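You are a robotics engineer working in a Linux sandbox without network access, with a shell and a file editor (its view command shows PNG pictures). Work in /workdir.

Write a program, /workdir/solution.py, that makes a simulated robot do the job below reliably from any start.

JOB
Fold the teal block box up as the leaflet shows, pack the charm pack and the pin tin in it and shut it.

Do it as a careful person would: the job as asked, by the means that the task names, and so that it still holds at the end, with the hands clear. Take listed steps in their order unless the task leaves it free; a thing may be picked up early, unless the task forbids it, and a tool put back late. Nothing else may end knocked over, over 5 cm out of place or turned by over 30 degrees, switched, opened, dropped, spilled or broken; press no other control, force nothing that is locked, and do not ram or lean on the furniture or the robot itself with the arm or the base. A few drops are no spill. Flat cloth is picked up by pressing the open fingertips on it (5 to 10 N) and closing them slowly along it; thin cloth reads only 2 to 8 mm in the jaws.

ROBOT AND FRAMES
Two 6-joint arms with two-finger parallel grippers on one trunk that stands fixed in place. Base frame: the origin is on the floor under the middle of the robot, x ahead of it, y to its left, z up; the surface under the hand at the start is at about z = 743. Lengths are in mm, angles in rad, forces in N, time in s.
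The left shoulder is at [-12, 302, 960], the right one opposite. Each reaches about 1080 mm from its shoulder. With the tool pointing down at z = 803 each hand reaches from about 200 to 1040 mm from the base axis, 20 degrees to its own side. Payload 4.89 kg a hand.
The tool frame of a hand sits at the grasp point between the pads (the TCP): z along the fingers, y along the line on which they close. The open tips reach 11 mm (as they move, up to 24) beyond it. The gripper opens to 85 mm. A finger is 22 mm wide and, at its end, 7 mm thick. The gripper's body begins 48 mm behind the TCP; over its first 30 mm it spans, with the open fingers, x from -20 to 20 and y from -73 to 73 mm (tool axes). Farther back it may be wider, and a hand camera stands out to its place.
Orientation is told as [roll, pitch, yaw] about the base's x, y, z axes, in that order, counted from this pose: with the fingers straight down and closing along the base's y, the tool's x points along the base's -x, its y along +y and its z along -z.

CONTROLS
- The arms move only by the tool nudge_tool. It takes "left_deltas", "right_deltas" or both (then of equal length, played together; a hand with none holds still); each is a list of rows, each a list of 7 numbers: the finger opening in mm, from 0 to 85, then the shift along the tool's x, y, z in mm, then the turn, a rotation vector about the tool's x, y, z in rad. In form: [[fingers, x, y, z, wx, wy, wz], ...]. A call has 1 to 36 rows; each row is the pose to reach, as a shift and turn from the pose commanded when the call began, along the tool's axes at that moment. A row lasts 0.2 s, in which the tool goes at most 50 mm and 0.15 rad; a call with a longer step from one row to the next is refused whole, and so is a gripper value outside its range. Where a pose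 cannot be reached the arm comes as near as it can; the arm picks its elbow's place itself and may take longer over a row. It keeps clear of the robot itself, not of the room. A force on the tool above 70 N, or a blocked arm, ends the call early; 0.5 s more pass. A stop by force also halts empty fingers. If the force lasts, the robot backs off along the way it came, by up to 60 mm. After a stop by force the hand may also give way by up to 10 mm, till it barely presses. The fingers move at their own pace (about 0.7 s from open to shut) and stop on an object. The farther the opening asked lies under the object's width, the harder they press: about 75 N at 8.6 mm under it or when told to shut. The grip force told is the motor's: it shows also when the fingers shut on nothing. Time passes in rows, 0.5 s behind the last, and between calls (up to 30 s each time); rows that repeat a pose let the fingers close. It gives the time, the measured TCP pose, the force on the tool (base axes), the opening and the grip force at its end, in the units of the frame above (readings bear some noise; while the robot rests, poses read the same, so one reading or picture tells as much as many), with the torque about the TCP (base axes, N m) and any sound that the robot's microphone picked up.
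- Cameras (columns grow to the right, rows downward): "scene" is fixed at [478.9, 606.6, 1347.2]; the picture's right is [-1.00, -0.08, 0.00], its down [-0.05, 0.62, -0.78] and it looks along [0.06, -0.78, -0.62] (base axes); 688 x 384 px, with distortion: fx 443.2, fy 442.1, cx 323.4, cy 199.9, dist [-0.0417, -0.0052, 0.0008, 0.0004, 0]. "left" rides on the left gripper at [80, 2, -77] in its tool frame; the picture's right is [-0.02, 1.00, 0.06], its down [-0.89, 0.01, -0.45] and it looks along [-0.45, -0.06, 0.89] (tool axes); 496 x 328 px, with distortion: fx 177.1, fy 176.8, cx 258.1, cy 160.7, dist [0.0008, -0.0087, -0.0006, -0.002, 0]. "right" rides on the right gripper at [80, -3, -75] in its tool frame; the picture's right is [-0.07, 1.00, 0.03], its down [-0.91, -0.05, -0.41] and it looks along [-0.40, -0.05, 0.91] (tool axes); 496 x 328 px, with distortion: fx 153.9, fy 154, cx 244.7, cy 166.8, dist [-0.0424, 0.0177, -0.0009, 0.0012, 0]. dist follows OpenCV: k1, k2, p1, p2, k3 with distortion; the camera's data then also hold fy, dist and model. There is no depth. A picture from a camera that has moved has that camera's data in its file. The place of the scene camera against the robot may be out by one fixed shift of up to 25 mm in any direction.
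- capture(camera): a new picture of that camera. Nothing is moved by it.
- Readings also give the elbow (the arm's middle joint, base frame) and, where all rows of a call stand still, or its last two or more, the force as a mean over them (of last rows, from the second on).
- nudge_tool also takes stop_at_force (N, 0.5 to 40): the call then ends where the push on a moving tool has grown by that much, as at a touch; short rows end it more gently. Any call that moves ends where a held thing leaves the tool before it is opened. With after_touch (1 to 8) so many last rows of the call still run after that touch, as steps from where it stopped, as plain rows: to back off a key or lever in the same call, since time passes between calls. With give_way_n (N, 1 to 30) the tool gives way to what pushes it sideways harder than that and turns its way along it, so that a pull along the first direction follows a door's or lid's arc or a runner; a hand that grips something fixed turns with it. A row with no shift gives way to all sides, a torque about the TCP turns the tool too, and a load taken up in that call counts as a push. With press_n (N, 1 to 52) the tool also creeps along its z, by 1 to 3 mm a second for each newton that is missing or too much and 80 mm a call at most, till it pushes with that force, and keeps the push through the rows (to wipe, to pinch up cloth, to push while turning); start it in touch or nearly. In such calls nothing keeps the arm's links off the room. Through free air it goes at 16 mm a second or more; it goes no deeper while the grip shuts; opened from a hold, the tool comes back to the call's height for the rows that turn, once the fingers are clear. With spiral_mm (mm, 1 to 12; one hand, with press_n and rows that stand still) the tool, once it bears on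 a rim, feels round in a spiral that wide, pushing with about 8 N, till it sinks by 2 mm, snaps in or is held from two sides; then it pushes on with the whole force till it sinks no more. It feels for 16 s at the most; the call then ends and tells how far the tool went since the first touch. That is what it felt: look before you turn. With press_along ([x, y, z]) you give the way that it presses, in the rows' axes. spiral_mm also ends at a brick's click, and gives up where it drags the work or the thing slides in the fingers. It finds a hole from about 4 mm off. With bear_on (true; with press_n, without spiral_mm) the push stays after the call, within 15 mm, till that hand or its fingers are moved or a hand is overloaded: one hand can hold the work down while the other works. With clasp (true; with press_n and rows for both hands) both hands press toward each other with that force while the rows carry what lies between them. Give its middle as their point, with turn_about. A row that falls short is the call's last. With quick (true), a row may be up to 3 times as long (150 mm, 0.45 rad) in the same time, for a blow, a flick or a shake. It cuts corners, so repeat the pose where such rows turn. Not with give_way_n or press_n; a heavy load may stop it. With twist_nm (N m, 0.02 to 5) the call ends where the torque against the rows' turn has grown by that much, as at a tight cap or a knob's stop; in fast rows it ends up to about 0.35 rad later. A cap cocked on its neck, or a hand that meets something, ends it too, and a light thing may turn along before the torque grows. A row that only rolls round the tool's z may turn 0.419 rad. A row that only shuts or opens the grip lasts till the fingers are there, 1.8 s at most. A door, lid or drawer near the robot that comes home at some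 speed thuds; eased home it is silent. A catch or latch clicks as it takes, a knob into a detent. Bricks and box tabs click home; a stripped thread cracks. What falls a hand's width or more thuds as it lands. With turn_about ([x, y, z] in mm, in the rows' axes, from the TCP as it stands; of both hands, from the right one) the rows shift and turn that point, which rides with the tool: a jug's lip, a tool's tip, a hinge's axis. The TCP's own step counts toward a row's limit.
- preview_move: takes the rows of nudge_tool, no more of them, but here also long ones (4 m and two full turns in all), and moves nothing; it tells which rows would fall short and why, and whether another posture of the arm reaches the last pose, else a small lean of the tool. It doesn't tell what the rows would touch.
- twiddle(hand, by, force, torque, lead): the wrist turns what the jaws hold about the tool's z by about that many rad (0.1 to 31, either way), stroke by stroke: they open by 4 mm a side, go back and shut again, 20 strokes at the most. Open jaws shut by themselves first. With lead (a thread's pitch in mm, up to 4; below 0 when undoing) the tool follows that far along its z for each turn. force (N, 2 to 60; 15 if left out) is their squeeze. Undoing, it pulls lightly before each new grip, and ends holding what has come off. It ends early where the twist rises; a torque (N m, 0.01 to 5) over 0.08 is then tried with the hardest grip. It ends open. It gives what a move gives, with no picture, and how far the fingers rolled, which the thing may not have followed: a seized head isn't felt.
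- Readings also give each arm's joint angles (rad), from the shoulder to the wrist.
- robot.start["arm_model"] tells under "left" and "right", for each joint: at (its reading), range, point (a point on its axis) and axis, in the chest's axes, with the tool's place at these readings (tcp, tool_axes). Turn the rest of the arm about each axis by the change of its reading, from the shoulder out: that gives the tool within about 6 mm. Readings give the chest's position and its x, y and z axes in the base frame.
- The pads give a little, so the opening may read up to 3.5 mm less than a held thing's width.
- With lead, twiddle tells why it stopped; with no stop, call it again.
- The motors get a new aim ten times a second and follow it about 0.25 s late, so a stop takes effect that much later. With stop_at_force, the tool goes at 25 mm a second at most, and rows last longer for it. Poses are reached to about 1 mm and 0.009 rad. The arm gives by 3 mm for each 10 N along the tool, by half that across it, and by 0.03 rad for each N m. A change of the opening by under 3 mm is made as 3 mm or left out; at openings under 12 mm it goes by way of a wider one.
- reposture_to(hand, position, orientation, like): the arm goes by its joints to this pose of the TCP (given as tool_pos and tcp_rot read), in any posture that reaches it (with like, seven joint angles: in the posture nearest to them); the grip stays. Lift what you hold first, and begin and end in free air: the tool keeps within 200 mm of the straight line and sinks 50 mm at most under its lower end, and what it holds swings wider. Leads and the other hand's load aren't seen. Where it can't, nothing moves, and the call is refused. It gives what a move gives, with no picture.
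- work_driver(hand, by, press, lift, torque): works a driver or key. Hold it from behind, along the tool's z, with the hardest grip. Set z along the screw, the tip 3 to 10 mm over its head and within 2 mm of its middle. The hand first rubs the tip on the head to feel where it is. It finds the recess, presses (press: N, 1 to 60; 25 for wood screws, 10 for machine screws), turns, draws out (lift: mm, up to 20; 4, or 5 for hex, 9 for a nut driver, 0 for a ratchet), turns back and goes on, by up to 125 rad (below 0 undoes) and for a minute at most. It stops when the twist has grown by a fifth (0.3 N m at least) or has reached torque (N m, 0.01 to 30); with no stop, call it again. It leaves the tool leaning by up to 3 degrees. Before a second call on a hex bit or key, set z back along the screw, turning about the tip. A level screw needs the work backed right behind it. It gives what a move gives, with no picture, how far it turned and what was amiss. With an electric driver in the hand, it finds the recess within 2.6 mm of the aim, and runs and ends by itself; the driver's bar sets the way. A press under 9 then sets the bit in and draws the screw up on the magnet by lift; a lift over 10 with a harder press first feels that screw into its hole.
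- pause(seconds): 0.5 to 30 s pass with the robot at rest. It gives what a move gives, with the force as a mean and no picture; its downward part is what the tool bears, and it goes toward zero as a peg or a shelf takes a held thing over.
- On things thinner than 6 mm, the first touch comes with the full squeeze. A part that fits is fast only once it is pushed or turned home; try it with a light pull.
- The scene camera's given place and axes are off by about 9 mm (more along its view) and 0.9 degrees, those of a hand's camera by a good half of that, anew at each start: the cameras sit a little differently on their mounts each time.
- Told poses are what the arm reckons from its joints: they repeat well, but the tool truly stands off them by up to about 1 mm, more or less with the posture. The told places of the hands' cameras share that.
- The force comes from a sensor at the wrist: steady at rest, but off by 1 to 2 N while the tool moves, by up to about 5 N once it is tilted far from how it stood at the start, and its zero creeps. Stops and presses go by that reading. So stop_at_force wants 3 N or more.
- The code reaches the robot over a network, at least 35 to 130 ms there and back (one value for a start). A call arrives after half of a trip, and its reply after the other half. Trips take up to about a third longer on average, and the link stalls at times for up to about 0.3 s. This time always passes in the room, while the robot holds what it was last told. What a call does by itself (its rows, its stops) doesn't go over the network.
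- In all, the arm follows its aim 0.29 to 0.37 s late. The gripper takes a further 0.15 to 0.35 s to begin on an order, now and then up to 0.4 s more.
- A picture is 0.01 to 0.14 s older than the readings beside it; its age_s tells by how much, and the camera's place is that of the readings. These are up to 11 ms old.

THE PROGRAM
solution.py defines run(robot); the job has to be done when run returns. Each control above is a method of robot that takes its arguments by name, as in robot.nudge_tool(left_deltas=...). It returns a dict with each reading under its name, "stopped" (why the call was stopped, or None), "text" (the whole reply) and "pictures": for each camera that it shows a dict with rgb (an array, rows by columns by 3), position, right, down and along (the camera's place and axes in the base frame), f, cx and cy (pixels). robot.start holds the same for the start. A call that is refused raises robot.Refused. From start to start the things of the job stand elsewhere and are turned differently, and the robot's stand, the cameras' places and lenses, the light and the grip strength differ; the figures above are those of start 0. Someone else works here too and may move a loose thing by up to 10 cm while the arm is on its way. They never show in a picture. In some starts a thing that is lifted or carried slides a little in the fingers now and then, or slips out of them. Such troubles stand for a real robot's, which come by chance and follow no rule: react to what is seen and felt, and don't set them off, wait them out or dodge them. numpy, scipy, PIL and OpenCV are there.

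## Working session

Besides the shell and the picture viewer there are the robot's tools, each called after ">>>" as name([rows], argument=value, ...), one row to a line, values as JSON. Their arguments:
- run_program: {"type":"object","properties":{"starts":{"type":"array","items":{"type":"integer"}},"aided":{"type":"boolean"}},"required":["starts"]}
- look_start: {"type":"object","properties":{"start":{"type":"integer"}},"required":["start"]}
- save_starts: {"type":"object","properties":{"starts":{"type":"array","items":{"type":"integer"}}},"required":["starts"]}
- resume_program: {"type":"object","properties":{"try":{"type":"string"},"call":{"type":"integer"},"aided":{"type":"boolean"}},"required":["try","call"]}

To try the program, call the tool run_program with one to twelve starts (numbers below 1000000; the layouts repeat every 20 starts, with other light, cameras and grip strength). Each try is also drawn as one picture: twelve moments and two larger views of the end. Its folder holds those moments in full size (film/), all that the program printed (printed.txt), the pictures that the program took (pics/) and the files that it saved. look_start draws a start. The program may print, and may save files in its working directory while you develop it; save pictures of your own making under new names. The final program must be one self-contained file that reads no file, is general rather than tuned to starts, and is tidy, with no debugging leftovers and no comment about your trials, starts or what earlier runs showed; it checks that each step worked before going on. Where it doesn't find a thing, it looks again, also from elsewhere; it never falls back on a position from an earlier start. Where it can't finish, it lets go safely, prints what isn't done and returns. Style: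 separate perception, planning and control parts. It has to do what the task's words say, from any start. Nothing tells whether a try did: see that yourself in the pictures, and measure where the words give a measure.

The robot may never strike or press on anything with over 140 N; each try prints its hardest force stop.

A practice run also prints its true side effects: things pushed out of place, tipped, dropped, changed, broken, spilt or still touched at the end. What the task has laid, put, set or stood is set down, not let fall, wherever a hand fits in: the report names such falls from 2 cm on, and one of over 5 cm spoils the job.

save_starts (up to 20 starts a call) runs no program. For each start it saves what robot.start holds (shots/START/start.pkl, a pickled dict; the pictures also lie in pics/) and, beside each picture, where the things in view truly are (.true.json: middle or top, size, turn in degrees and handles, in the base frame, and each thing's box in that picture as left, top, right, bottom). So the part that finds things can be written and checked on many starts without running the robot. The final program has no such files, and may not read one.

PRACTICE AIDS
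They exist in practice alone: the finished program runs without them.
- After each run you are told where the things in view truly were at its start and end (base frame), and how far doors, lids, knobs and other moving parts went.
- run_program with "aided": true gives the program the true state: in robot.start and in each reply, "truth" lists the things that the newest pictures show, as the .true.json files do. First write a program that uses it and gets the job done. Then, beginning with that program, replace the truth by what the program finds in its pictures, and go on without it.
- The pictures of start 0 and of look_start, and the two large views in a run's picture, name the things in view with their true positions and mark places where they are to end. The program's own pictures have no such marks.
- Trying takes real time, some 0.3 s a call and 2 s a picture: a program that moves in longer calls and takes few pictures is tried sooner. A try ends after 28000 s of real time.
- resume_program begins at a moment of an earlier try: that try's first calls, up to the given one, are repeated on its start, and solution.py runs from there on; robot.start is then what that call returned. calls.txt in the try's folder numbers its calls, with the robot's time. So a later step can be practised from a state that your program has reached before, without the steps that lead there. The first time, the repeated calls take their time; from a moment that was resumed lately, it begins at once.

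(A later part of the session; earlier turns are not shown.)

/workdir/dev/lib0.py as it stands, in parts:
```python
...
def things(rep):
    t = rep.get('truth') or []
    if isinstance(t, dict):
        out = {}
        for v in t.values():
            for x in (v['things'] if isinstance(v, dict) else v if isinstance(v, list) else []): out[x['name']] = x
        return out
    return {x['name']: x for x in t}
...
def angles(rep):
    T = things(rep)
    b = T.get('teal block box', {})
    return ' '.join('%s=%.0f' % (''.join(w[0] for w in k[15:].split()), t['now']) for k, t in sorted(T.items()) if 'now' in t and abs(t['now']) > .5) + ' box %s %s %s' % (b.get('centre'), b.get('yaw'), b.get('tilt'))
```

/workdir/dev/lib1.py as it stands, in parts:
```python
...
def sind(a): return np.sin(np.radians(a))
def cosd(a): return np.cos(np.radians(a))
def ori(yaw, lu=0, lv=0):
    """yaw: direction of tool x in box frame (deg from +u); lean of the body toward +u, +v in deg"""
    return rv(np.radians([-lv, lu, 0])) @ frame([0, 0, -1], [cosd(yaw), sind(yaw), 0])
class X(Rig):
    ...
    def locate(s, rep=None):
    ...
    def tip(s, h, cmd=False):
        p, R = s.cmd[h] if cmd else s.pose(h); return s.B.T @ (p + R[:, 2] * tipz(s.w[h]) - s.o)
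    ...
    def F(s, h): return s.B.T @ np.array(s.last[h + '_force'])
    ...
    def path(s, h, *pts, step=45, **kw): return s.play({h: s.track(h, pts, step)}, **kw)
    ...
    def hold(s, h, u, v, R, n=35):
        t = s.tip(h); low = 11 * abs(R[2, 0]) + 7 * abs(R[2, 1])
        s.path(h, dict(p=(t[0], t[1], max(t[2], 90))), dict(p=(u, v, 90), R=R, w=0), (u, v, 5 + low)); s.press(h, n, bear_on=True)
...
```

>>> resume_program(try="009_start2", call=26, aided=true)

```text
start 2: the program ran to its end; ended at 112 s after 28 calls; force stops 2, the hardest at 81 N; side effects: kit is still touched; picture: runs/010_start2/film.png
truly, at the start (base frame, mm): teal block box middle [627.0, 39.0, 746.0], turned 6.0 degrees; charm pack middle [602.0, -243.0, 754.0], turned -57.0 degrees; teal block box inside top [627.0, 41.0, 748.0], turned 6.0 degrees; pin tin middle [761.0, -264.0, 756.0], turned 27.0 degrees; teal block box left back ear middle [507.0, 139.0, 746.0], turned to 0.0 degrees (shut 90.0, open 0.0); teal block box back wall middle [614.0, 152.0, 746.0], turned to -0.0 degrees (shut 90.0, open 0.0); teal block box left side middle [520.0, 27.0, 746.0], turned to -0.0 degrees (shut 90.0, open 0.0); teal block box left lid wing middle [505.0, 252.0, 746.0], turned to 0.0 degrees (shut 90.0, open 0.0); teal block box lid middle [602.0, 259.0, 746.0], turned to 0.0 degrees (shut 90.0, open 0.0); purple-edged project board middle [629.0, 41.0, 740.0], turned -85.0 degrees; teal block box right back ear middle [722.0, 163.0, 746.0], turned to 0.0 degrees (shut 90.0, open 0.0); teal block box right lid wing middle [699.0, 274.0, 746.0], turned to 0.0 degrees (shut 90.0, open 0.0); teal block box right side middle [735.0, 52.0, 746.0], turned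 to -0.0 degrees (shut 90.0, open 0.0); teal block box left front ear middle [532.0, -84.0, 746.0], turned to -0.0 degrees (shut 90.0, open 0.0); teal block box lid flap middle [591.0, 362.0, 746.0], turned to 0.0 degrees (shut 90.0, open 0.0); teal block box front wall middle [640.0, -73.0, 746.0], turned to -0.0 degrees (shut 90.0, open 0.0)
truly, at the end (base frame, mm): teal block box middle [627.0, 38.0, 746.0], turned 6.0 degrees; charm pack middle [602.0, -243.0, 754.0], turned -57.0 degrees; teal block box inside top [627.0, 40.0, 748.0], turned 6.0 degrees; pin tin middle [762.0, -264.0, 756.0], turned 27.0 degrees; purple-edged project board middle [630.0, 41.0, 740.0], turned -85.0 degrees; teal block box inner wall middle [644.0, -133.0, 746.0], turned to -0.6 degrees (shut 90.0, open 0.0); teal block box wall top middle [641.0, -104.0, 747.0], turned to -0.5 degrees (shut 90.0, open 0.0); teal block box left back ear middle [560.0, 116.0, 779.0], turned to 88.2 degrees (shut 90.0, open 0.0); teal block box right back ear middle [684.0, 127.0, 782.0], turned to 91.5 degrees (shut 90.0, open 0.0); teal block box back wall middle [616.0, 151.0, 746.0], turned to 0.1 degrees (shut 90.0, open 0.0); teal block box left side middle [539.0, 30.0, 772.0], turned to 75.8 degrees (shut 90.0, open 0.0); teal block box right side middle [719.0, 48.0, 771.0], turned to 66.6 degrees (shut 90.0, open 0.0); teal block box front wall middle [638.0, -74.0, 746.0], turned to 0.5 degrees (shut 90.0, open 0.0); teal block box left front ear middle [576.0, -52.0, 779.0], turned to 87.3 degrees (shut 90.0, open 0.0); teal block box right front ear middle [700.0, -39.0, 782.0], turned to 87.4 degrees (shut 90.0, open 0.0); teal block box lid middle [605.0, 259.0, 746.0], turned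 to -0.1 degrees (shut 90.0, open 0.0)
truly, parts that move: teal block box left back ear turns from 90 (shut) to 0 (open) degrees: 0 at the start, -57.8 to 168.5 on the way, 88.2 at the end; teal block box back wall turns from 90 (shut) to 0 (open) degrees: -0 at the start, -0 to 0.5 on the way, 0.1 at the end; teal block box left side turns from 90 (shut) to 0 (open) degrees: -0 at the start, -0 to 155.7 on the way, 75.8 at the end; teal block box left lid wing turns from 90 (shut) to 0 (open) degrees: 0 at the start, 0 to 0.2 on the way, 0.2 at the end; teal block box lid turns from 90 (shut) to 0 (open) degrees: 0 at the start, -0.5 to 0 on the way, -0.1 at the end; teal block box right back ear turns from 90 (shut) to 0 (open) degrees: 0 at the start, -19.2 to 168.4 on the way, 91.5 at the end; teal block box right lid wing turns from 90 (shut) to 0 (open) degrees: 0 at the start, 0 to 0 on the way, 0 at the end; teal block box right side turns from 90 (shut) to 0 (open) degrees: -0 at the start, -0 to 143.8 on the way, 66.6 at the end
STOP stopped in row 6 (left hand): the force on the tool passed its limit at 81 
swept [ 84.2 -54.5  32. ] F [-0.3 -1.  -0.6] lbe=-26 lfe=-27 ls=82 rbe=-6 rfe=145 rs=75 box [626.0, 38.0, 746.0] 6.0 0 
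pinch 11.5 [ 84.6 -53.9  31.9] F [-0.4  0.2  0.2] lbe=-26 lfe=-27 ls=82 rbe=-6 rfe=169 rs=76 box [626.0, 38.0, 746.0] 6.0 0 
free [ 94.5 -54.2  80.7] F [-0.6  0.3 -1.2] lbe=-26 lfe=-27 ls=82 rbe=-6 rfe=88 rs=67 box [626.0, 38.0, 746.0] 6.0 0 
swept [-79.1 -54.2  31.3] F [-0.4 -0.5 -0.3] lbe=-26 lfe=146 ls=86 rbe=-6 rfe=87 rs=67 box [626.0, 38.0, 746.0] 6.0 0 
pinch 12.1 [-79.4 -54.1  31.5] F [-1.1  0.5 -1. ] lbe=-26 lfe=168 ls=86 rbe=-6 rfe=87 rs=67 box [626.0, 38.0, 746.0] 6.0 0 
free [-83.  -53.9  81.5] F [-0.6  0.5 -1. ] lbe=-26 lfe=88 ls=80 rbe=-6 rfe=87 rs=67 box [626.0, 38.0, 746.0] 6.0 0 
swept [82.9 53.8 22.9] F [ 0.3  1.4 -0.1] lbe=-26 lfe=87 ls=80 rbe=146 rfe=87 rs=76 box [626.0, 38.0, 746.0] 6.0 0 
pinch 12.4 [83.3 53.7 22. ] F [ 0.5  0.8 -0.8] lbe=-26 lfe=87 ls=80 rbe=168 rfe=87 rs=75 box [626.0, 38.0, 746.0] 6.0 0 
free [93.8 54.1 70.8] F [ 0.3 -0.3 -0.6] lbe=-26 lfe=87 ls=80 rbe=93 rfe=87 rs=67 box [626.0, 38.0, 746.0] 6.0 0 
swept [-79.7  53.5  23.3] F [ 0.7  1.1 -0.5] lbe=148 lfe=87 ls=86 rbe=92 rfe=87 rs=67 box [626.0, 38.0, 746.0] 6.0 0 
pinch 12.4 [-79.7  53.4  23.5] F [ 0.4  0.1 -0.1] lbe=168 lfe=87 ls=82 rbe=92 rfe=87 rs=67 box [626.0, 38.0, 746.0] 6.0 0 
free [-83.5  53.3  73. ] F [ 0.4  0.9 -0.6] lbe=90 lfe=87 ls=76 rbe=92 rfe=87 rs=67 box [626.0, 38.0, 746.0] 6.0 0 
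STOP stopped in row 6 (left hand): the force on the tool passed its limit at 70 
STOP stopped in row 2 (right hand): the force on the tool changed by as much as 
edge [   0.2 -202.9   -0.1] F [ -2.5 -10.3   3.6] lbe=88 lfe=87 ls=76 rbe=92 rfe=87 rs=67 box [627.0, 38.0, 746.0] 6.0 0 
lift [  -0.3 -178.7   61.7] F [-0.1  0.7 -0.7] iw=-1 lbe=88 lfe=87 ls=76 rbe=92 rfe=87 rs=67 box [627.0, 39.0, 746.0] 6.0 0 
rest [   0.4 -219.3    5.4] F [ 0.5  0.6 -0.3] iw=-1 lbe=88 lfe=87 ls=76 rbe=92 rfe=87 rs=67 box [627.0, 38.0, 746.0] 6.0 0
```

```bash
cd /workdir && tail -8 runs/010_start2/calls.txt | tr '\n' ';'
cat > dev/e8.py <<'EOF'
def run(robot):
    g = X(robot)
    h = 'right'; L = 111
    robot.capture(camera='right')
    def rep(tag):
        T = things(g.last); print(tag, g.tip(h), g.F(h), [T.get('teal block box ' + n, {}).get('now') for n in ('front wall', 'wall top', 'inner wall')])
    z0 = g.tip(h)[2] - .7
    for U, pre in ((0, 4), (0, 2), (68, 4)):
        r = L - pre
        g.path(h, (U, -86.5 - L - 13, 5), (U, -86.5 - L - 13, z0), dict(p=(U, -86.5 - r - 6, z0), step=4)); rep('edge')
        for a in (1.5, 3, 6):
            g.path(h, (U, -86.5 - r * cosd(a) - 6, z0 + r * sind(a))); rep('lift')
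        g.path(h, (U, -215, 10)); rep('rest')
EOF
cat dev/lib0.py dev/lib1.py dev/e8.py > solution.py
```

```text
47 101.6 s nudge_tool;48 101.7 s capture;49 105.2 s nudge_tool;50 106.2 s nudge_tool;51 107.8 s nudge_tool;52 109.3 s nudge_tool;53 111.5 s nudge_tool;54 111.5 s capture;
```

>>> resume_program(try="010_start2", call=50, aided=true)

```text
start 2: the program ran to its end; ended at 124 s after 16 calls; force stops 2, the hardest at 81 N; side effects: kit is still touched; picture: runs/011_start2/film.png
truly, at the start (base frame, mm): teal block box middle [627.0, 39.0, 746.0], turned 6.0 degrees; charm pack middle [602.0, -243.0, 754.0], turned -57.0 degrees; teal block box inside top [627.0, 41.0, 748.0], turned 6.0 degrees; pin tin middle [761.0, -264.0, 756.0], turned 27.0 degrees; teal block box left back ear middle [507.0, 139.0, 746.0], turned to 0.0 degrees (shut 90.0, open 0.0); teal block box back wall middle [614.0, 152.0, 746.0], turned to -0.0 degrees (shut 90.0, open 0.0); teal block box left side middle [520.0, 27.0, 746.0], turned to -0.0 degrees (shut 90.0, open 0.0); teal block box left lid wing middle [505.0, 252.0, 746.0], turned to 0.0 degrees (shut 90.0, open 0.0); teal block box lid middle [602.0, 259.0, 746.0], turned to 0.0 degrees (shut 90.0, open 0.0); purple-edged project board middle [629.0, 41.0, 740.0], turned -85.0 degrees; teal block box right back ear middle [722.0, 163.0, 746.0], turned to 0.0 degrees (shut 90.0, open 0.0); teal block box right lid wing middle [699.0, 274.0, 746.0], turned to 0.0 degrees (shut 90.0, open 0.0); teal block box right side middle [735.0, 52.0, 746.0], turned to -0.0 degrees (shut 90.0, open 0.0); teal block box left front ear middle [532.0, -84.0, 746.0], turned to -0.0 degrees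 (shut 90.0, open 0.0); teal block box lid flap middle [591.0, 362.0, 746.0], turned to 0.0 degrees (shut 90.0, open 0.0); teal block box front wall middle [640.0, -73.0, 746.0], turned to -0.0 degrees (shut 90.0, open 0.0)
truly, at the end (base frame, mm): teal block box middle [628.0, 39.0, 746.0], turned 6.0 degrees; charm pack middle [602.0, -243.0, 754.0], turned -57.0 degrees; teal block box inside top [627.0, 41.0, 748.0], turned 6.0 degrees; pin tin middle [762.0, -263.0, 756.0], turned 27.0 degrees; purple-edged project board middle [630.0, 41.0, 740.0], turned -85.0 degrees; teal block box left back ear middle [560.0, 117.0, 779.0], turned to 88.2 degrees (shut 90.0, open 0.0); teal block box right back ear middle [684.0, 128.0, 782.0], turned to 91.5 degrees (shut 90.0, open 0.0); teal block box inner wall middle [645.0, -132.0, 748.0], turned to 1.0 degrees (shut 90.0, open 0.0); teal block box back wall middle [616.0, 152.0, 746.0], turned to 0.0 degrees (shut 90.0, open 0.0); teal block box left side middle [540.0, 31.0, 772.0], turned to 75.8 degrees (shut 90.0, open 0.0); teal block box right side middle [719.0, 48.0, 771.0], turned to 66.6 degrees (shut 90.0, open 0.0); teal block box wall top middle [642.0, -103.0, 747.0], turned to 0.8 degrees (shut 90.0, open 0.0); teal block box front wall middle [639.0, -73.0, 746.0], turned to 0.6 degrees (shut 90.0, open 0.0); teal block box right front ear middle [701.0, -38.0, 782.0], turned to 87.4 degrees (shut 90.0, open 0.0); teal block box lid middle [606.0, 259.0, 746.0], turned to -0.0 degrees (shut 90.0, open 0.0); teal block box left lid wing middle [508.0, 253.0, 746.0], turned to 0.2 degrees (shut 90.0, open 0.0)
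truly, parts that move: teal block box left back ear turns from 90 (shut) to 0 (open) degrees: 0 at the start, -26.4 to 168.5 on the way, 88.2 at the end; teal block box back wall turns from 90 (shut) to 0 (open) degrees: -0 at the start, -0 to 0.5 on the way, 0 at the end; teal block box left side turns from 90 (shut) to 0 (open) degrees: -0 at the start, -0 to 86 on the way, 75.8 at the end; teal block box left lid wing turns from 90 (shut) to 0 (open) degrees: 0 at the start, 0 to 0.2 on the way, 0.2 at the end; teal block box lid turns from 90 (shut) to 0 (open) degrees: 0 at the start, -0.5 to 0 on the way, -0 at the end; teal block box right back ear turns from 90 (shut) to 0 (open) degrees: 0 at the start, -6 to 168.4 on the way, 91.5 at the end; teal block box right lid wing turns from 90 (shut) to 0 (open) degrees: 0 at the start, 0 to 0 on the way, 0 at the end; teal block box right side turns from 90 (shut) to 0 (open) degrees: -0 at the start, -0 to 76.2 on the way, 66.6 at the end
edge [   0.1 -202.9   -0.3] [-0.2 -9.5  2.2] [0.1, 0.0, 0.0]
lift [   0.  -203.     0.4] [-2.1 -8.6 -0.5] [0.4, 0.0, 0.0]
lift [   0.1 -202.8    3.6] [ 0.5 -7.2 -0.5] [1.1, 1.1, 1.0]
lift [   0.1 -201.9    9.8] [ 0.9 -7.5 -0.1] [1.9, 3.6, 3.5]
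rest [   0.8 -215.2    9.1] [ 0.   1.3 -0.4] [0.7, 0.9, 1.0]
edge [   0.5 -208.4   -0.4] [ -1.9 -17.    4.4] [0.6, 0.9, 1.0]
lift [   0.9 -208.1    0.5] [ -2.8 -17.6   0.4] [-0.0, 1.9, 2.3]
lift [   0.9 -207.5    4.2] [ -0.4 -15.2   0.7] [-0.0, 3.9, 4.3]
lift [   0.9 -205.9    9.9] [ -0.6 -14.    0.8] [-0.0, 7.0, 7.4]
rest [   1.1 -214.8    9.5] [-0.2  0.7 -0.5] [0.6, 0.4, 0.6]
edge [  69.  -205.8   -0.2] [ -1.7 -15.7   4.3] [0.6, 0.4, 0.6]
lift [  69.  -205.4    0.9] [ -0.1 -16.    0.3] [0.8, 0.9, 0.8]
lift [  69.2 -205.     4.3] [ -0.2 -16.2  -0.1] [0.8, 2.7, 2.6]
lift [  69.4 -204.2    9.9] [ -0.7 -14.5   0.7] [0.7, 5.7, 5.6]
rest [  68.6 -214.6    9.2] [-0.6  0.8 -0.7] [0.6, 0.8, 1.0]
```

```bash
cd /workdir
cat > dev/e9.py <<'EOF'
def run(robot):
    g = X(robot)
    h = 'right'; U = 0
    def rep(tag): g.rep(tag, h)
    z0 = g.tip(h)[2]
    R = ori(-90)
    g.path(h, (U, -216, 10), dict(p=(U, -216, 10), R=R), (U, -216, 3)); g.path(h, (U, -216, -3), step=1, stop_at_force=3)
    z0 = g.tip(h)[2]; r = 54.5 - 3
    g.path(h, (U, -215, z0 - .7), dict(p=(U, -143 - r - 11, z0 - .7), step=4)); rep('edge')
    g.path(h, *[(U, -143 - r * cosd(a) - 11, z0 - .7 + r * sind(a)) for a in (8, 20, 35, 50)]); rep('lift')
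    R = ori(-90, 0, -25)
    def C(v, z): return np.array([U, v, z0 + z]) + R[:, 0] * 11
    def A(a, r): return C(-86.5 - r * cosd(a), 1.5 + r * sind(a))
    g.path(h, (U, -215, 45), dict(p=C(-204, 12), R=R)); rep('rest')
    g.path(h, C(-192, 12), A(14, 100), A(25, 95), A(40, 92), A(60, 92)); rep('60')
    g.path(h, A(80, 92), A(100, 92)); rep('100')
    def T(a, r): return C(-86.5 + r * sind(a), 54.5 + r * cosd(a))
    robot.capture(camera='left')
    for a in (45, 65, 85):
        g.path(h, T(a - 10, 42), T(a, 42)); rep('top %d' % a)
    robot.capture(camera='left')
    g.path(h, T(45, 42), T(0, 42), A(60, 92), A(50, 130)); rep('rest')
    robot.capture(camera='left')
EOF
cat dev/lib0.py dev/lib1.py dev/e9.py > solution.py
```

```text
(no output)
```

>>> resume_program(try="010_start2", call=50, aided=true)

```text
start 2: the program ran to its end; ended at 125 s after 14 calls; force stops 0; side effects: kit is still touched; picture: runs/012_start2/film.png
truly, at the start (base frame, mm): teal block box middle [627.0, 39.0, 746.0], turned 6.0 degrees; charm pack middle [602.0, -243.0, 754.0], turned -57.0 degrees; teal block box inside top [627.0, 41.0, 748.0], turned 6.0 degrees; pin tin middle [761.0, -264.0, 756.0], turned 27.0 degrees; teal block box left back ear middle [507.0, 139.0, 746.0], turned to 0.0 degrees (shut 90.0, open 0.0); teal block box back wall middle [614.0, 152.0, 746.0], turned to -0.0 degrees (shut 90.0, open 0.0); teal block box left side middle [520.0, 27.0, 746.0], turned to -0.0 degrees (shut 90.0, open 0.0); teal block box left lid wing middle [505.0, 252.0, 746.0], turned to 0.0 degrees (shut 90.0, open 0.0); teal block box lid middle [602.0, 259.0, 746.0], turned to 0.0 degrees (shut 90.0, open 0.0); purple-edged project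 board middle [629.0, 41.0, 740.0], turned -85.0 degrees; teal block box right back ear middle [722.0, 163.0, 746.0], turned to 0.0 degrees (shut 90.0, open 0.0); teal block box right lid wing middle [699.0, 274.0, 746.0], turned to 0.0 degrees (shut 90.0, open 0.0); teal block box right side middle [735.0, 52.0, 746.0], turned to -0.0 degrees (shut 90.0, open 0.0); teal block box left front ear middle [532.0, -84.0, 746.0], turned to -0.0 degrees (shut 90.0, open 0.0); teal block box lid flap middle [591.0, 362.0, 746.0], turned to 0.0 degrees (shut 90.0, open 0.0); teal block box front wall middle [640.0, -73.0, 746.0], turned to -0.0 degrees (shut 90.0, open 0.0)
truly, at the end (base frame, mm): teal block box middle [628.0, 39.0, 746.0], turned 6.0 degrees; charm pack middle [602.0, -243.0, 754.0], turned -57.0 degrees; teal block box inside top [628.0, 40.0, 748.0], turned 6.0 degrees; pin tin middle [762.0, -264.0, 756.0], turned 27.0 degrees; purple-edged project board middle [630.0, 41.0, 740.0], turned -85.0 degrees; teal block box inner wall middle [640.0, -92.0, 817.0], turned to 18.4 degrees (shut 90.0, open 0.0); teal block box left back ear middle [562.0, 117.0, 778.0], turned to 88.2 degrees (shut 90.0, open 0.0); teal block box right back ear middle [682.0, 127.0, 780.0], turned to 91.5 degrees (shut 90.0, open 0.0); teal block box back wall middle [617.0, 151.0, 746.0], turned to 0.2 degrees (shut 90.0, open 0.0); teal block box left side middle [541.0, 30.0, 772.0], turned to 78.1 degrees (shut 90.0, open 0.0); teal block box right side middle [717.0, 47.0, 771.0], turned to 71.7 degrees (shut 90.0, open 0.0); teal block box wall top middle [640.0, -85.0, 788.0], turned to 13.3 degrees (shut 90.0, open 0.0); teal block box left front ear middle [578.0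, -51.0, 778.0], turned to 87.3 degrees (shut 90.0, open 0.0); teal block box front wall middle [638.0, -66.0, 766.0], turned to 47.5 degrees (shut 90.0, open 0.0); teal block box right front ear middle [698.0, -40.0, 780.0], turned to 87.4 degrees (shut 90.0, open 0.0); teal block box lid middle [607.0, 259.0, 746.0], turned to -0.2 degrees (shut 90.0, open 0.0)
truly, parts that move: teal block box left back ear turns from 90 (shut) to 0 (open) degrees: 0 at the start, 0 to 88.2 on the way, 88.2 at the end; teal block box back wall turns from 90 (shut) to 0 (open) degrees: -0 at the start, -0 to 0.2 on the way, 0.2 at the end; teal block box left side turns from 90 (shut) to 0 (open) degrees: -0 at the start, -0 to 78.1 on the way, 78.1 at the end; teal block box left lid wing turns from 90 (shut) to 0 (open) degrees: 0 at the start, 0 to 0 on the way, 0 at the end; teal block box lid turns from 90 (shut) to 0 (open) degrees: 0 at the start, -0.2 to 0 on the way, -0.2 at the end; teal block box right back ear turns from 90 (shut) to 0 (open) degrees: 0 at the start, 0 to 91.5 on the way, 91.5 at the end; teal block box right lid wing turns from 90 (shut) to 0 (open) degrees: 0 at the start, 0 to 0 on the way, 0 at the end; teal block box right side turns from 90 (shut) to 0 (open) degrees: -0 at the start, -0 to 71.7 on the way, 71.7 at the end
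STOP stopped in row 6 (right hand): the force on the tool changed by as much as 
edge [   0.3 -208.9   -0.4] F [-0.5 -7.1  1.2] lbe=88 lfe=87 ls=76 rbe=92 rfe=87 rs=67 box [627.0, 38.0, 746.0] 6.0 0 
lift [   0.4 -190.9   41.1] F [ -1.5 -10.    6.3] iw=30 lbe=88 lfe=87 ls=76 rbe=92 rfe=87 rs=67 wt=19 box [627.0, 39.0, 746.0] 6.0 0 
rest [   0.5 -214.6    7.8] F [-0.  -0.4 -0.7] iw=10 lbe=88 lfe=87 ls=76 rbe=92 rfe=87 rs=67 wt=5 box [627.0, 39.0, 746.0] 6.0 0 
60 [   0.5 -144.4   77. ] F [ 2.  -2.6  0. ] fw=37 iw=29 lbe=88 lfe=87 ls=76 rbe=92 rfe=87 rs=67 wt=23 box [627.0, 39.0, 746.0] 6.0 0 
100 [  0.1 -81.8  88.4] F [ 1.5 -1.   1.6] fw=77 iw=29 lbe=88 lfe=87 ls=76 rbe=92 rfe=87 rs=67 wt=23 box [627.0, 39.0, 746.0] 6.0 0 
top 45 [ -0.1 -67.5  81.5] F [-0.4 -0.3  2.9] fw=88 iw=29 lbe=88 lfe=91 ls=76 rbe=92 rfe=97 rs=67 wt=23 box [628.0, 39.0, 746.0] 6.0 0 
top 65 [ -0.3 -58.   72.1] F [-0.8  0.4  9.3] fw=92 iw=36 lbe=88 lfe=99 ls=77 rbe=92 rfe=109 rs=68 wt=27 box [628.0, 39.0, 746.0] 6.0 0 
top 85 [ -0.  -55.7  68.8] F [-7.7 -4.4 33.5] fw=93 iw=42 lbe=88 lfe=102 ls=78 rbe=92 rfe=115 rs=71 wt=32 box [628.0, 39.0, 746.0] 6.0 0 
rest [   0.1 -180.8   96.3] F [-0.8  0.3 -1.3] fw=48 iw=18 lbe=88 lfe=87 ls=78 rbe=92 rfe=87 rs=72 wt=13 box [628.0, 39.0, 746.0] 6.0 0
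```

```bash
cd /workdir
cat > dev/e10.py <<'EOF'
def run(robot):
    g = X(robot); h = 'right'; V = -45; sg = -1
    g.hold('left', 35, 50, ori(90, 10, 20))
    g.locate(); R = ori(180); L = 53.5; hinge = 81.5
    g.path(h, dict(p=(sg * (hinge + L + 17), V, 60), R=R, w=0), (sg * (hinge + L + 17), V, 3))
    g.path(h, (sg * (hinge + L + 17), V, -3), step=1, stop_at_force=3)
    z0 = g.tip(h)[2]; r = L - 3
    g.path(h, (sg * (hinge + L + 16), V, z0 - .7), dict(p=(sg * (hinge + r + 11), V, z0 - .7), step=4), (sg * (hinge + r + 11), V, z0 - .7), *[(sg * (hinge + r * cosd(a) + 11), V, z0 - .7 + r * sind(a)) for a in (10, 25, 45)])
    z0 = max(z0, -1)
    def P(a, r=44): return (sg * (81.5 + 11 + r * cosd(a) + 1.5 * sind(a)), V, z0 + 1.5 + r * sind(a) - 1.5 * cosd(a))
    def rep(tag): print(tag, g.F(h), angles(g.last).split(' box')[0], end=' | ')
    robot.capture(camera='right')
    g.path(h, (sg * 150, V, 35), (sg * 150, V, 3)); rep('rest')
    g.path(h, (sg * 143, V, 4), (sg * 138.5, V, 16), (sg * 122, V, 30), P(90), step=12); rep('90')
    g.path(h, *[P(a) for a in np.linspace(90, 150, 6)], *[P(a) for a in np.linspace(155, 185, 7)], P(185)); rep('max')
    g.path(h, *[P(a, 40) for a in np.linspace(170, 90, 6)], (sg * 135, V, 35)); rep('rest')
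    g.last = robot.pause(seconds=4); rep('later')
EOF
cat dev/lib0.py dev/lib1.py dev/e10.py > solution.py
```

```text
(no output)
```

>>> run_program(starts=[22,38,21,32,17], aided=true)

```text
start 22: the program ran to its end; ended at 28 s after 11 calls; force stops 0; side effects: kit is still touched; picture: runs/013_start22/film.png
truly, at the start (base frame, mm): teal block box middle [627.0, 39.0, 746.0], turned 6.0 degrees; charm pack middle [601.0, -243.0, 754.0], turned -57.0 degrees; teal block box inside top [627.0, 41.0, 748.0], turned 6.0 degrees; pin tin middle [761.0, -264.0, 756.0], turned 27.0 degrees; teal block box left back ear middle [507.0, 139.0, 746.0], turned to 0.0 degrees (shut 90.0, open 0.0); teal block box back wall middle [614.0, 152.0, 746.0], turned to -0.0 degrees (shut 90.0, open 0.0); teal block box left lid wing middle [505.0, 252.0, 746.0], turned to 0.0 degrees (shut 90.0, open 0.0); teal block box lid middle [602.0, 259.0, 746.0], turned to 0.0 degrees (shut 90.0, open 0.0); teal block box left side middle [520.0, 27.0, 746.0], turned to -0.0 degrees (shut 90.0, open 0.0); purple-edged project board middle [629.0, 41.0, 740.0], turned -85.0 degrees; teal block box right back ear middle [722.0, 163.0, 746.0], turned to 0.0 degrees (shut 90.0, open 0.0); teal block box right lid wing middle [699.0, 273.0, 746.0], turned to 0.0 degrees (shut 90.0, open 0.0); teal block box lid flap middle [591.0, 362.0, 746.0], turned to 0.0 degrees (shut 90.0, open 0.0); teal block box right side middle [735.0, 51.0, 746.0], turned to -0.0 degrees (shut 90.0, open 0.0); teal block box inner wall middle [646.0, -132.0, 746.0], turned to -0.0 degrees (shut 90.0, open 0.0); teal block box left front ear middle [532.0, -85.0, 746.0],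 turned to -0.0 degrees (shut 90.0, open 0.0)
truly, at the end (base frame, mm): teal block box middle [630.0, 39.0, 746.0], turned 6.0 degrees; charm pack middle [602.0, -243.0, 754.0], turned -57.0 degrees; teal block box inside top [629.0, 41.0, 748.0], turned 6.0 degrees; pin tin middle [762.0, -264.0, 756.0], turned 27.0 degrees; teal block box back wall middle [617.0, 152.0, 746.0], turned to 0.1 degrees (shut 90.0, open 0.0); purple-edged project board middle [630.0, 40.0, 740.0], turned -85.0 degrees; teal block box left side middle [522.0, 27.0, 747.0], turned to 1.1 degrees (shut 90.0, open 0.0); teal block box right back ear middle [725.0, 163.0, 746.0], turned to 0.4 degrees (shut 90.0, open 0.0); teal block box left front ear middle [535.0, -84.0, 747.0], turned to -0.0 degrees (shut 90.0, open 0.0); teal block box right side middle [737.0, 51.0, 746.0], turned to 0.1 degrees (shut 90.0, open 0.0); teal block box left back ear middle [510.0, 139.0, 747.0], turned to 0.1 degrees (shut 90.0, open 0.0); teal block box front wall middle [642.0, -73.0, 746.0], turned to -0.0 degrees (shut 90.0, open 0.0); teal block box lid middle [605.0, 259.0, 746.0], turned to -0.1 degrees (shut 90.0, open 0.0); teal block box wall top middle [645.0, -103.0, 746.0], turned to -0.0 degrees (shut 90.0, open 0.0); teal block box right lid wing middle [702.0, 273.0, 746.0], turned to 0.0 degrees (shut 90.0, open 0.0); teal block box right front ear middle [749.0, -61.0, 746.0], turned to -0.0 degrees (shut 90.0, open 0.0)
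truly, parts that move: teal block box left back ear turns from 90 (shut) to 0 (open) degrees: 0 at the start, 0 to 0.1 on the way, 0.1 at the end; teal block box back wall turns from 90 (shut) to 0 (open) degrees: -0 at the start, -0 to 0.1 on the way, 0.1 at the end; teal block box left lid wing turns from 90 (shut) to 0 (open) degrees: 0 at the start, 0 to 0 on the way, -0 at the end; teal block box lid turns from 90 (shut) to 0 (open) degrees: 0 at the start, -0.1 to 0 on the way, -0.1 at the end; teal block box left side turns from 90 (shut) to 0 (open) degrees: -0 at the start, -0 to 1.1 on the way, 1.1 at the end; teal block box right back ear turns from 90 (shut) to 0 (open) degrees: 0 at the start, 0 to 0.4 on the way, 0.4 at the end; teal block box right lid wing turns from 90 (shut) to 0 (open) degrees: 0 at the start, 0 to 0 on the way, 0 at the end; teal block box lid flap turns from 90 (shut) to 0 (open) degrees: 0 at the start, 0 to 0 on the way, 0 at the end
STOP stopped in row 6 (right hand): the force on the tool changed by as much as 
rest [0.3 0.2 0.2] ls=1 | 90 [-0.3  0.   0.1] ls=1 | max [-2.9 -1.9  9. ] ls=1 | rest [0.  0.3 0.3] ls=1 | later [0.2 0.1 0.4] ls=1 |

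start 38: the program ran to its end; ended at 27 s after 11 calls; force stops 0; side effects: kit is still touched; picture: runs/013_start38/film.png
truly, at the start (base frame, mm): teal block box middle [414.0, -5.0, 743.0], turned 4.0 degrees; charm pack middle [530.0, -295.0, 751.0], turned 136.0 degrees; teal block box inside top [414.0, -3.0, 744.0], turned 4.0 degrees; pin tin middle [433.0, -376.0, 754.0], turned 146.0 degrees; block box leaflet middle [724.0, -108.0, 865.0], turned -99.0 degrees; teal block box right back ear middle [514.0, 115.0, 743.0], turned to 0.0 degrees (shut 90.0, open 0.0); teal block box right side middle [522.0, 3.0, 743.0], turned to -0.0 degrees (shut 90.0, open 0.0); teal block box right lid wing middle [496.0, 226.0, 743.0], turned to 0.0 degrees (shut 90.0, open 0.0); teal block box right front ear middle [530.0, -110.0, 743.0], turned to -0.0 degrees (shut 90.0, open 0.0); teal block box back wall middle [406.0, 108.0, 743.0], turned to -0.0 degrees (shut 90.0, open 0.0); purple-edged project board middle [413.0, -7.0, 737.0], turned -93.0 degrees; teal block box inner wall middle [426.0, -177.0, 743.0], turned to -0.0 degrees (shut 90.0, open 0.0); teal block box lid middle [398.0, 216.0, 743.0], turned to 0.0 degrees (shut 90.0, open 0.0); teal block box wall top middle [424.0, -148.0, 743.0], turned to -0.0 degrees (shut 90.0, open 0.0); teal block box front wall middle [422.0, -118.0, 743.0], turned to -0.0 degrees (shut 90.0, open 0.0); teal block box left front ear middle [314.0, -125.0, 743.0], turned to -0.0 degrees (shut 90.0, open 0.0)
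truly, at the end (base frame, mm): teal block box middle [416.0, -5.0, 743.0], turned 4.0 degrees; charm pack middle [531.0, -295.0, 751.0], turned 136.0 degrees; teal block box inside top [416.0, -3.0, 744.0], turned 4.0 degrees; pin tin middle [433.0, -376.0, 754.0], turned 146.0 degrees; teal block box back wall middle [408.0, 108.0, 743.0], turned to 0.1 degrees (shut 90.0, open 0.0); teal block box left side middle [308.0, -13.0, 743.0], turned to 0.6 degrees (shut 90.0, open 0.0); purple-edged project board middle [414.0, -7.0, 737.0], turned -93.0 degrees; teal block box right back ear middle [516.0, 115.0, 743.0], turned to 0.3 degrees (shut 90.0, open 0.0); teal block box left front ear middle [316.0, -125.0, 743.0], turned to 0.0 degrees (shut 90.0, open 0.0); teal block box right side middle [524.0, 2.0, 743.0], turned to 0.1 degrees (shut 90.0, open 0.0); teal block box left back ear middle [300.0, 100.0, 743.0], turned to 0.0 degrees (shut 90.0, open 0.0); teal block box front wall middle [424.0, -118.0, 743.0], turned to 0.0 degrees (shut 90.0, open 0.0); teal block box lid middle [400.0, 216.0, 743.0], turned to -0.1 degrees (shut 90.0, open 0.0); teal block box wall top middle [426.0, -148.0, 743.0], turned to -0.0 degrees (shut 90.0, open 0.0); teal block box right lid wing middle [498.0, 226.0, 743.0], turned to 0.0 degrees (shut 90.0, open 0.0); teal block box right front ear middle [531.0, -110.0, 743.0], turned to 0.0 degrees (shut 90.0, open 0.0)
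truly, parts that move: teal block box right back ear turns from 90 (shut) to 0 (open) degrees: 0 at the start, 0 to 0.3 on the way, 0.3 at the end; teal block box right side turns from 90 (shut) to 0 (open) degrees: -0 at the start, -0 to 0.1 on the way, 0.1 at the end; teal block box right lid wing turns from 90 (shut) to 0 (open) degrees: 0 at the start, 0 to 0 on the way, 0 at the end; teal block box right front ear turns from 90 (shut) to 0 (open) degrees: -0 at the start, -0 to -0 on the way, 0 at the end; teal block box back wall turns from 90 (shut) to 0 (open) degrees: -0 at the start, -0 to 0.1 on the way, 0.1 at the end; teal block box inner wall turns from 90 (shut) to 0 (open) degrees: -0 at the start, -0 to -0 on the way, -0 at the end; teal block box lid turns from 90 (shut) to 0 (open) degrees: 0 at the start, -0.1 to 0 on the way, -0.1 at the end; teal block box wall top turns from 90 (shut) to 0 (open) degrees: -0 at the start, -0 to -0 on the way, -0 at the end
STOP stopped in row 5 (right hand): the force on the tool changed by as much as 
rest [-0.6 -0.2  0.2] ls=1 | 90 [ 0.2 -0.1 -0.4] ls=1 | max [-0.6  0.   9.6] ls=1 | rest [ 0.5 -0.2 -0.5] ls=1 | later [ 0.6  0.2 -0.1] ls=1 |

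start 21: the program ran to its end; ended at 26 s after 11 calls; force stops 0; side effects: kit is still touched; picture: runs/013_start21/film.png
truly, at the start (base frame, mm): teal block box middle [586.0, -56.0, 751.0], turned 7.0 degrees; charm pack middle [749.0, -337.0, 761.0], turned 18.0 degrees; teal block box inside top [586.0, -54.0, 753.0], turned 7.0 degrees; pin tin middle [604.0, -345.0, 761.0], turned -138.0 degrees; teal block box back wall middle [573.0, 57.0, 751.0], turned to -0.0 degrees (shut 90.0, open 0.0); teal block box left back ear middle [465.0, 43.0, 751.0], turned to 0.0 degrees (shut 90.0, open 0.0); purple-edged project board middle [636.0, 1.0, 745.0], turned -86.0 degrees; teal block box lid middle [560.0, 164.0, 751.0], turned to 0.0 degrees (shut 90.0, open 0.0); teal block box right back ear middle [680.0, 69.0, 751.0], turned to 0.0 degrees (shut 90.0, open 0.0); teal block box left lid wing middle [462.0, 156.0, 751.0], turned to 0.0 degrees (shut 90.0, open 0.0); teal block box left side middle [478.0, -69.0, 751.0], turned to -0.0 degrees (shut 90.0, open 0.0); teal block box right lid wing middle [656.0, 179.0, 751.0], turned to 0.0 degrees (shut 90.0, open 0.0); teal block box right side middle [693.0, -43.0, 751.0], turned to -0.0 degrees (shut 90.0, open 0.0); teal block box inner wall middle [606.0, -227.0, 751.0], turned to 0.0 degrees (shut 90.0, open 0.0); teal block box wall top middle [603.0, -198.0, 751.0], turned to -0.0 degrees (shut 90.0, open 0.0); teal block box lid flap middle [547.0, 267.0, 751.0], turned to 0.0 degrees (shut 90.0, open 0.0)
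truly, at the end (base frame, mm): teal block box middle [588.0, -56.0, 751.0], turned 7.0 degrees; charm pack middle [749.0, -337.0, 761.0], turned 18.0 degrees; teal block box inside top [587.0, -54.0, 753.0], turned 7.0 degrees; pin tin middle [605.0, -345.0, 761.0], turned -138.0 degrees; purple-edged project board middle [636.0, 1.0, 745.0], turned -86.0 degrees; teal block box back wall middle [574.0, 56.0, 751.0], turned to 0.1 degrees (shut 90.0, open 0.0); teal block box left side middle [480.0, -69.0, 751.0], turned to 0.1 degrees (shut 90.0, open 0.0); teal block box right back ear middle [682.0, 68.0, 751.0], turned to 0.3 degrees (shut 90.0, open 0.0); teal block box left front ear middle [493.0, -180.0, 751.0], turned to 0.0 degrees (shut 90.0, open 0.0); teal block box right side middle [695.0, -43.0, 751.0], turned to 0.1 degrees (shut 90.0, open 0.0); teal block box left back ear middle [467.0, 43.0, 751.0], turned to 0.0 degrees (shut 90.0, open 0.0); teal block box front wall middle [601.0, -169.0, 751.0], turned to 0.0 degrees (shut 90.0, open 0.0); teal block box lid middle [562.0, 164.0, 751.0], turned to -0.1 degrees (shut 90.0, open 0.0); teal block box wall top middle [604.0, -198.0, 751.0], turned to 0.0 degrees (shut 90.0, open 0.0); teal block box right lid wing middle [658.0, 179.0, 751.0], turned to 0.0 degrees (shut 90.0, open 0.0); teal block box right front ear middle [708.0, -155.0, 751.0], turned to 0.0 degrees (shut 90.0, open 0.0)
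truly, parts that move: teal block box back wall turns from 90 (shut) to 0 (open) degrees: -0 at the start, -0 to 0.1 on the way, 0.1 at the end; teal block box left back ear turns from 90 (shut) to 0 (open) degrees: 0 at the start, 0 to 0 on the way, 0 at the end; teal block box lid turns from 90 (shut) to 0 (open) degrees: 0 at the start, -0.1 to 0 on the way, -0.1 at the end; teal block box right back ear turns from 90 (shut) to 0 (open) degrees: 0 at the start, 0 to 0.3 on the way, 0.3 at the end; teal block box left lid wing turns from 90 (shut) to 0 (open) degrees: 0 at the start, 0 to 0 on the way, -0 at the end; teal block box left side turns from 90 (shut) to 0 (open) degrees: -0 at the start, -0 to 0.1 on the way, 0.1 at the end; teal block box right lid wing turns from 90 (shut) to 0 (open) degrees: 0 at the start, 0 to 0 on the way, 0 at the end; teal block box right side turns from 90 (shut) to 0 (open) degrees: -0 at the start, -0 to 0.1 on the way, 0.1 at the end
rest [0.7 0.5 0.1]  | 90 [-0.2  0.3  0.1]  | max [-2.3 -1.  14. ]  | rest [ 0.   0.3 -0.1]  | later [ 0.3  0.2 -0.1]  |

start 32: the program ran to its end; ended at 25 s after 11 calls; force stops 1, the hardest at 70 N; side effects: kit is still touched; picture: runs/013_start32/film.png
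truly, at the start (base frame, mm): teal block box middle [402.0, -70.0, 749.0], turned 8.0 degrees; charm pack middle [370.0, -352.0, 758.0], turned 82.0 degrees; teal block box inside top [402.0, -68.0, 751.0], turned 8.0 degrees; pin tin middle [563.0, -297.0, 760.0], turned -71.0 degrees; teal block box inner wall middle [427.0, -240.0, 749.0], turned to 0.0 degrees (shut 90.0, open 0.0); teal block box right back ear middle [493.0, 57.0, 749.0], turned to 0.0 degrees (shut 90.0, open 0.0); teal block box wall top middle [423.0, -211.0, 749.0], turned to -0.0 degrees (shut 90.0, open 0.0); teal block box right side middle [509.0, -54.0, 749.0], turned to -0.0 degrees (shut 90.0, open 0.0); teal block box right lid wing middle [467.0, 167.0, 749.0], turned to 0.0 degrees (shut 90.0, open 0.0); teal block box left front ear middle [312.0, -196.0, 749.0], turned to -0.0 degrees (shut 90.0, open 0.0); block box leaflet middle [751.0, -106.0, 871.0], turned -86.0 degrees; teal block box front wall middle [419.0, -182.0, 749.0], turned to -0.0 degrees (shut 90.0, open 0.0); teal block box back wall middle [386.0, 42.0, 749.0], turned to -0.0 degrees (shut 90.0, open 0.0); teal block box lid middle [371.0, 149.0, 749.0], turned to 0.0 degrees (shut 90.0, open 0.0); purple-edged project board middle [418.0, -104.0, 743.0], turned -87.0 degrees; teal block box right front ear middle [525.0, -166.0, 749.0], turned to -0.0 degrees (shut 90.0, open 0.0)
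truly, at the end (base frame, mm): teal block box middle [403.0, -70.0, 749.0], turned 8.0 degrees; charm pack middle [370.0, -352.0, 758.0], turned 82.0 degrees; teal block box inside top [403.0, -68.0, 751.0], turned 8.0 degrees; pin tin middle [563.0, -297.0, 760.0], turned -71.0 degrees; teal block box back wall middle [387.0, 43.0, 749.0], turned to 0.0 degrees (shut 90.0, open 0.0); teal block box left side middle [296.0, -85.0, 749.0], turned to 0.0 degrees (shut 90.0, open 0.0); teal block box right back ear middle [494.0, 57.0, 749.0], turned to 0.0 degrees (shut 90.0, open 0.0); teal block box left front ear middle [312.0, -196.0, 749.0], turned to 0.0 degrees (shut 90.0, open 0.0); teal block box right side middle [510.0, -54.0, 749.0], turned to 0.0 degrees (shut 90.0, open 0.0); purple-edged project board middle [418.0, -104.0, 743.0], turned -87.0 degrees; teal block box left back ear middle [280.0, 26.0, 749.0], turned to 0.0 degrees (shut 90.0, open 0.0); teal block box front wall middle [419.0, -182.0, 749.0], turned to 0.0 degrees (shut 90.0, open 0.0); teal block box lid middle [371.0, 149.0, 749.0], turned to -0.0 degrees (shut 90.0, open 0.0); teal block box wall top middle [423.0, -211.0, 749.0], turned to -0.0 degrees (shut 90.0, open 0.0); teal block box right lid wing middle [468.0, 167.0, 749.0], turned to 0.0 degrees (shut 90.0, open 0.0); teal block box right front ear middle [526.0, -166.0, 749.0], turned to 0.0 degrees (shut 90.0, open 0.0)
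truly, parts that move: teal block box inner wall turns from 90 (shut) to 0 (open) degrees: 0 at the start, 0 to 0 on the way, -0 at the end; teal block box right back ear turns from 90 (shut) to 0 (open) degrees: 0 at the start, 0 to 0 on the way, 0 at the end; teal block box wall top turns from 90 (shut) to 0 (open) degrees: -0 at the start, -0 to -0 on the way, -0 at the end; teal block box right side turns from 90 (shut) to 0 (open) degrees: -0 at the start, -0 to -0 on the way, 0 at the end; teal block box right lid wing turns from 90 (shut) to 0 (open) degrees: 0 at the start, 0 to 0 on the way, 0 at the end; teal block box left front ear turns from 90 (shut) to 0 (open) degrees: -0 at the start, -0 to -0 on the way, 0 at the end; teal block box front wall turns from 90 (shut) to 0 (open) degrees: -0 at the start, -0 to -0 on the way, 0 at the end; teal block box back wall turns from 90 (shut) to 0 (open) degrees: -0 at the start, -0 to -0 on the way, 0 at the end
STOP stopped in row 6 (right hand): the force on the tool changed by as much as 
STOP stopped in row 5 (right hand): the force on the tool passed its limit at 70
rest [-0.  -0.9  0.5]  | 90 [-1.1 -0.4 -0.4]  | max [-4.7 -3.4 12.1]  | rest [ 0.5 -0.4 -0.4]  | later [ 0.4 -0.1 -0.4]  |

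start 17: the program ran to its end; ended at 26 s after 11 calls; force stops 0; side effects: kit is still touched; picture: runs/013_start17/film.png
truly, at the start (base frame, mm): teal block box middle [711.0, 67.0, 756.0], turned 11.0 degrees; charm pack middle [645.0, -234.0, 764.0], turned 23.0 degrees; teal block box inside top [711.0, 68.0, 758.0], turned 11.0 degrees; pin tin middle [887.0, -229.0, 767.0], turned 116.0 degrees; teal block box left lid wing middle [572.0, 268.0, 756.0], turned to 0.0 degrees (shut 90.0, open 0.0); teal block box left back ear middle [584.0, 156.0, 756.0], turned to 0.0 degrees (shut 90.0, open 0.0); teal block box lid middle [669.0, 284.0, 756.0], turned to 0.0 degrees (shut 90.0, open 0.0); teal block box back wall middle [690.0, 178.0, 756.0], turned to -0.0 degrees (shut 90.0, open 0.0); teal block box left side middle [605.0, 46.0, 756.0], turned to -0.0 degrees (shut 90.0, open 0.0); teal block box lid flap middle [649.0, 385.0, 756.0], turned to 0.0 degrees (shut 90.0, open 0.0); purple-edged project board middle [709.0, 66.0, 750.0], turned -78.0 degrees; teal block box right lid wing middle [764.0, 306.0, 756.0], turned to 0.0 degrees (shut 90.0, open 0.0); teal block box right back ear middle [796.0, 198.0, 756.0], turned to 0.0 degrees (shut 90.0, open 0.0); teal block box left front ear middle [627.0, -65.0, 756.0], turned to -0.0 degrees (shut 90.0, open 0.0); teal block box right side middle [818.0, 88.0, 756.0], turned to -0.0 degrees (shut 90.0, open 0.0); teal block box front wall middle [733.0, -44.0, 756.0], turned to -0.0 degrees (shut 90.0, open 0.0)
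truly, at the end (base frame, mm): teal block box middle [713.0, 67.0, 756.0], turned 11.0 degrees; charm pack middle [646.0, -234.0, 764.0], turned 23.0 degrees; teal block box inside top [713.0, 68.0, 758.0], turned 11.0 degrees; pin tin middle [887.0, -229.0, 767.0], turned 116.0 degrees; teal block box back wall middle [692.0, 178.0, 756.0], turned to 0.1 degrees (shut 90.0, open 0.0); teal block box left side middle [607.0, 46.0, 756.0], turned to 0.0 degrees (shut 90.0, open 0.0); purple-edged project board middle [709.0, 66.0, 750.0], turned -78.0 degrees; teal block box left front ear middle [629.0, -65.0, 756.0], turned to 0.0 degrees (shut 90.0, open 0.0); teal block box right back ear middle [798.0, 198.0, 756.0], turned to 0.2 degrees (shut 90.0, open 0.0); teal block box right side middle [820.0, 88.0, 756.0], turned to 0.1 degrees (shut 90.0, open 0.0); teal block box left back ear middle [586.0, 156.0, 756.0], turned to 0.0 degrees (shut 90.0, open 0.0); teal block box front wall middle [735.0, -45.0, 756.0], turned to 0.1 degrees (shut 90.0, open 0.0); teal block box lid middle [671.0, 284.0, 756.0], turned to -0.1 degrees (shut 90.0, open 0.0); teal block box wall top middle [741.0, -74.0, 756.0], turned to -0.0 degrees (shut 90.0, open 0.0); teal block box right lid wing middle [766.0, 306.0, 756.0], turned to 0.0 degrees (shut 90.0, open 0.0); teal block box right front ear middle [841.0, -23.0, 756.0], turned to 0.0 degrees (shut 90.0, open 0.0)
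truly, parts that move: teal block box left lid wing turns from 90 (shut) to 0 (open) degrees: 0 at the start, 0 to 0 on the way, -0 at the end; teal block box left back ear turns from 90 (shut) to 0 (open) degrees: 0 at the start, 0 to 0 on the way, 0 at the end; teal block box lid turns from 90 (shut) to 0 (open) degrees: 0 at the start, -0.1 to 0 on the way, -0.1 at the end; teal block box back wall turns from 90 (shut) to 0 (open) degrees: -0 at the start, -0 to 0.1 on the way, 0.1 at the end; teal block box left side turns from 90 (shut) to 0 (open) degrees: -0 at the start, -0 to -0 on the way, 0 at the end; teal block box lid flap turns from 90 (shut) to 0 (open) degrees: 0 at the start, 0 to 0 on the way, 0 at the end; teal block box right lid wing turns from 90 (shut) to 0 (open) degrees: 0 at the start, 0 to 0 on the way, 0 at the end; teal block box right back ear turns from 90 (shut) to 0 (open) degrees: 0 at the start, 0 to 0.2 on the way, 0.2 at the end
STOP stopped in row 6 (right hand): the force on the tool changed by as much as 
rest [-0.3 -0.8 -0.2]  | 90 [-0.1 -0.2 -0.2]  | max [-1.1 -0.4  7.9]  | rest [ 0.1 -0.5 -0.3]  | later [-0.  -0.6  0. ]  |
```

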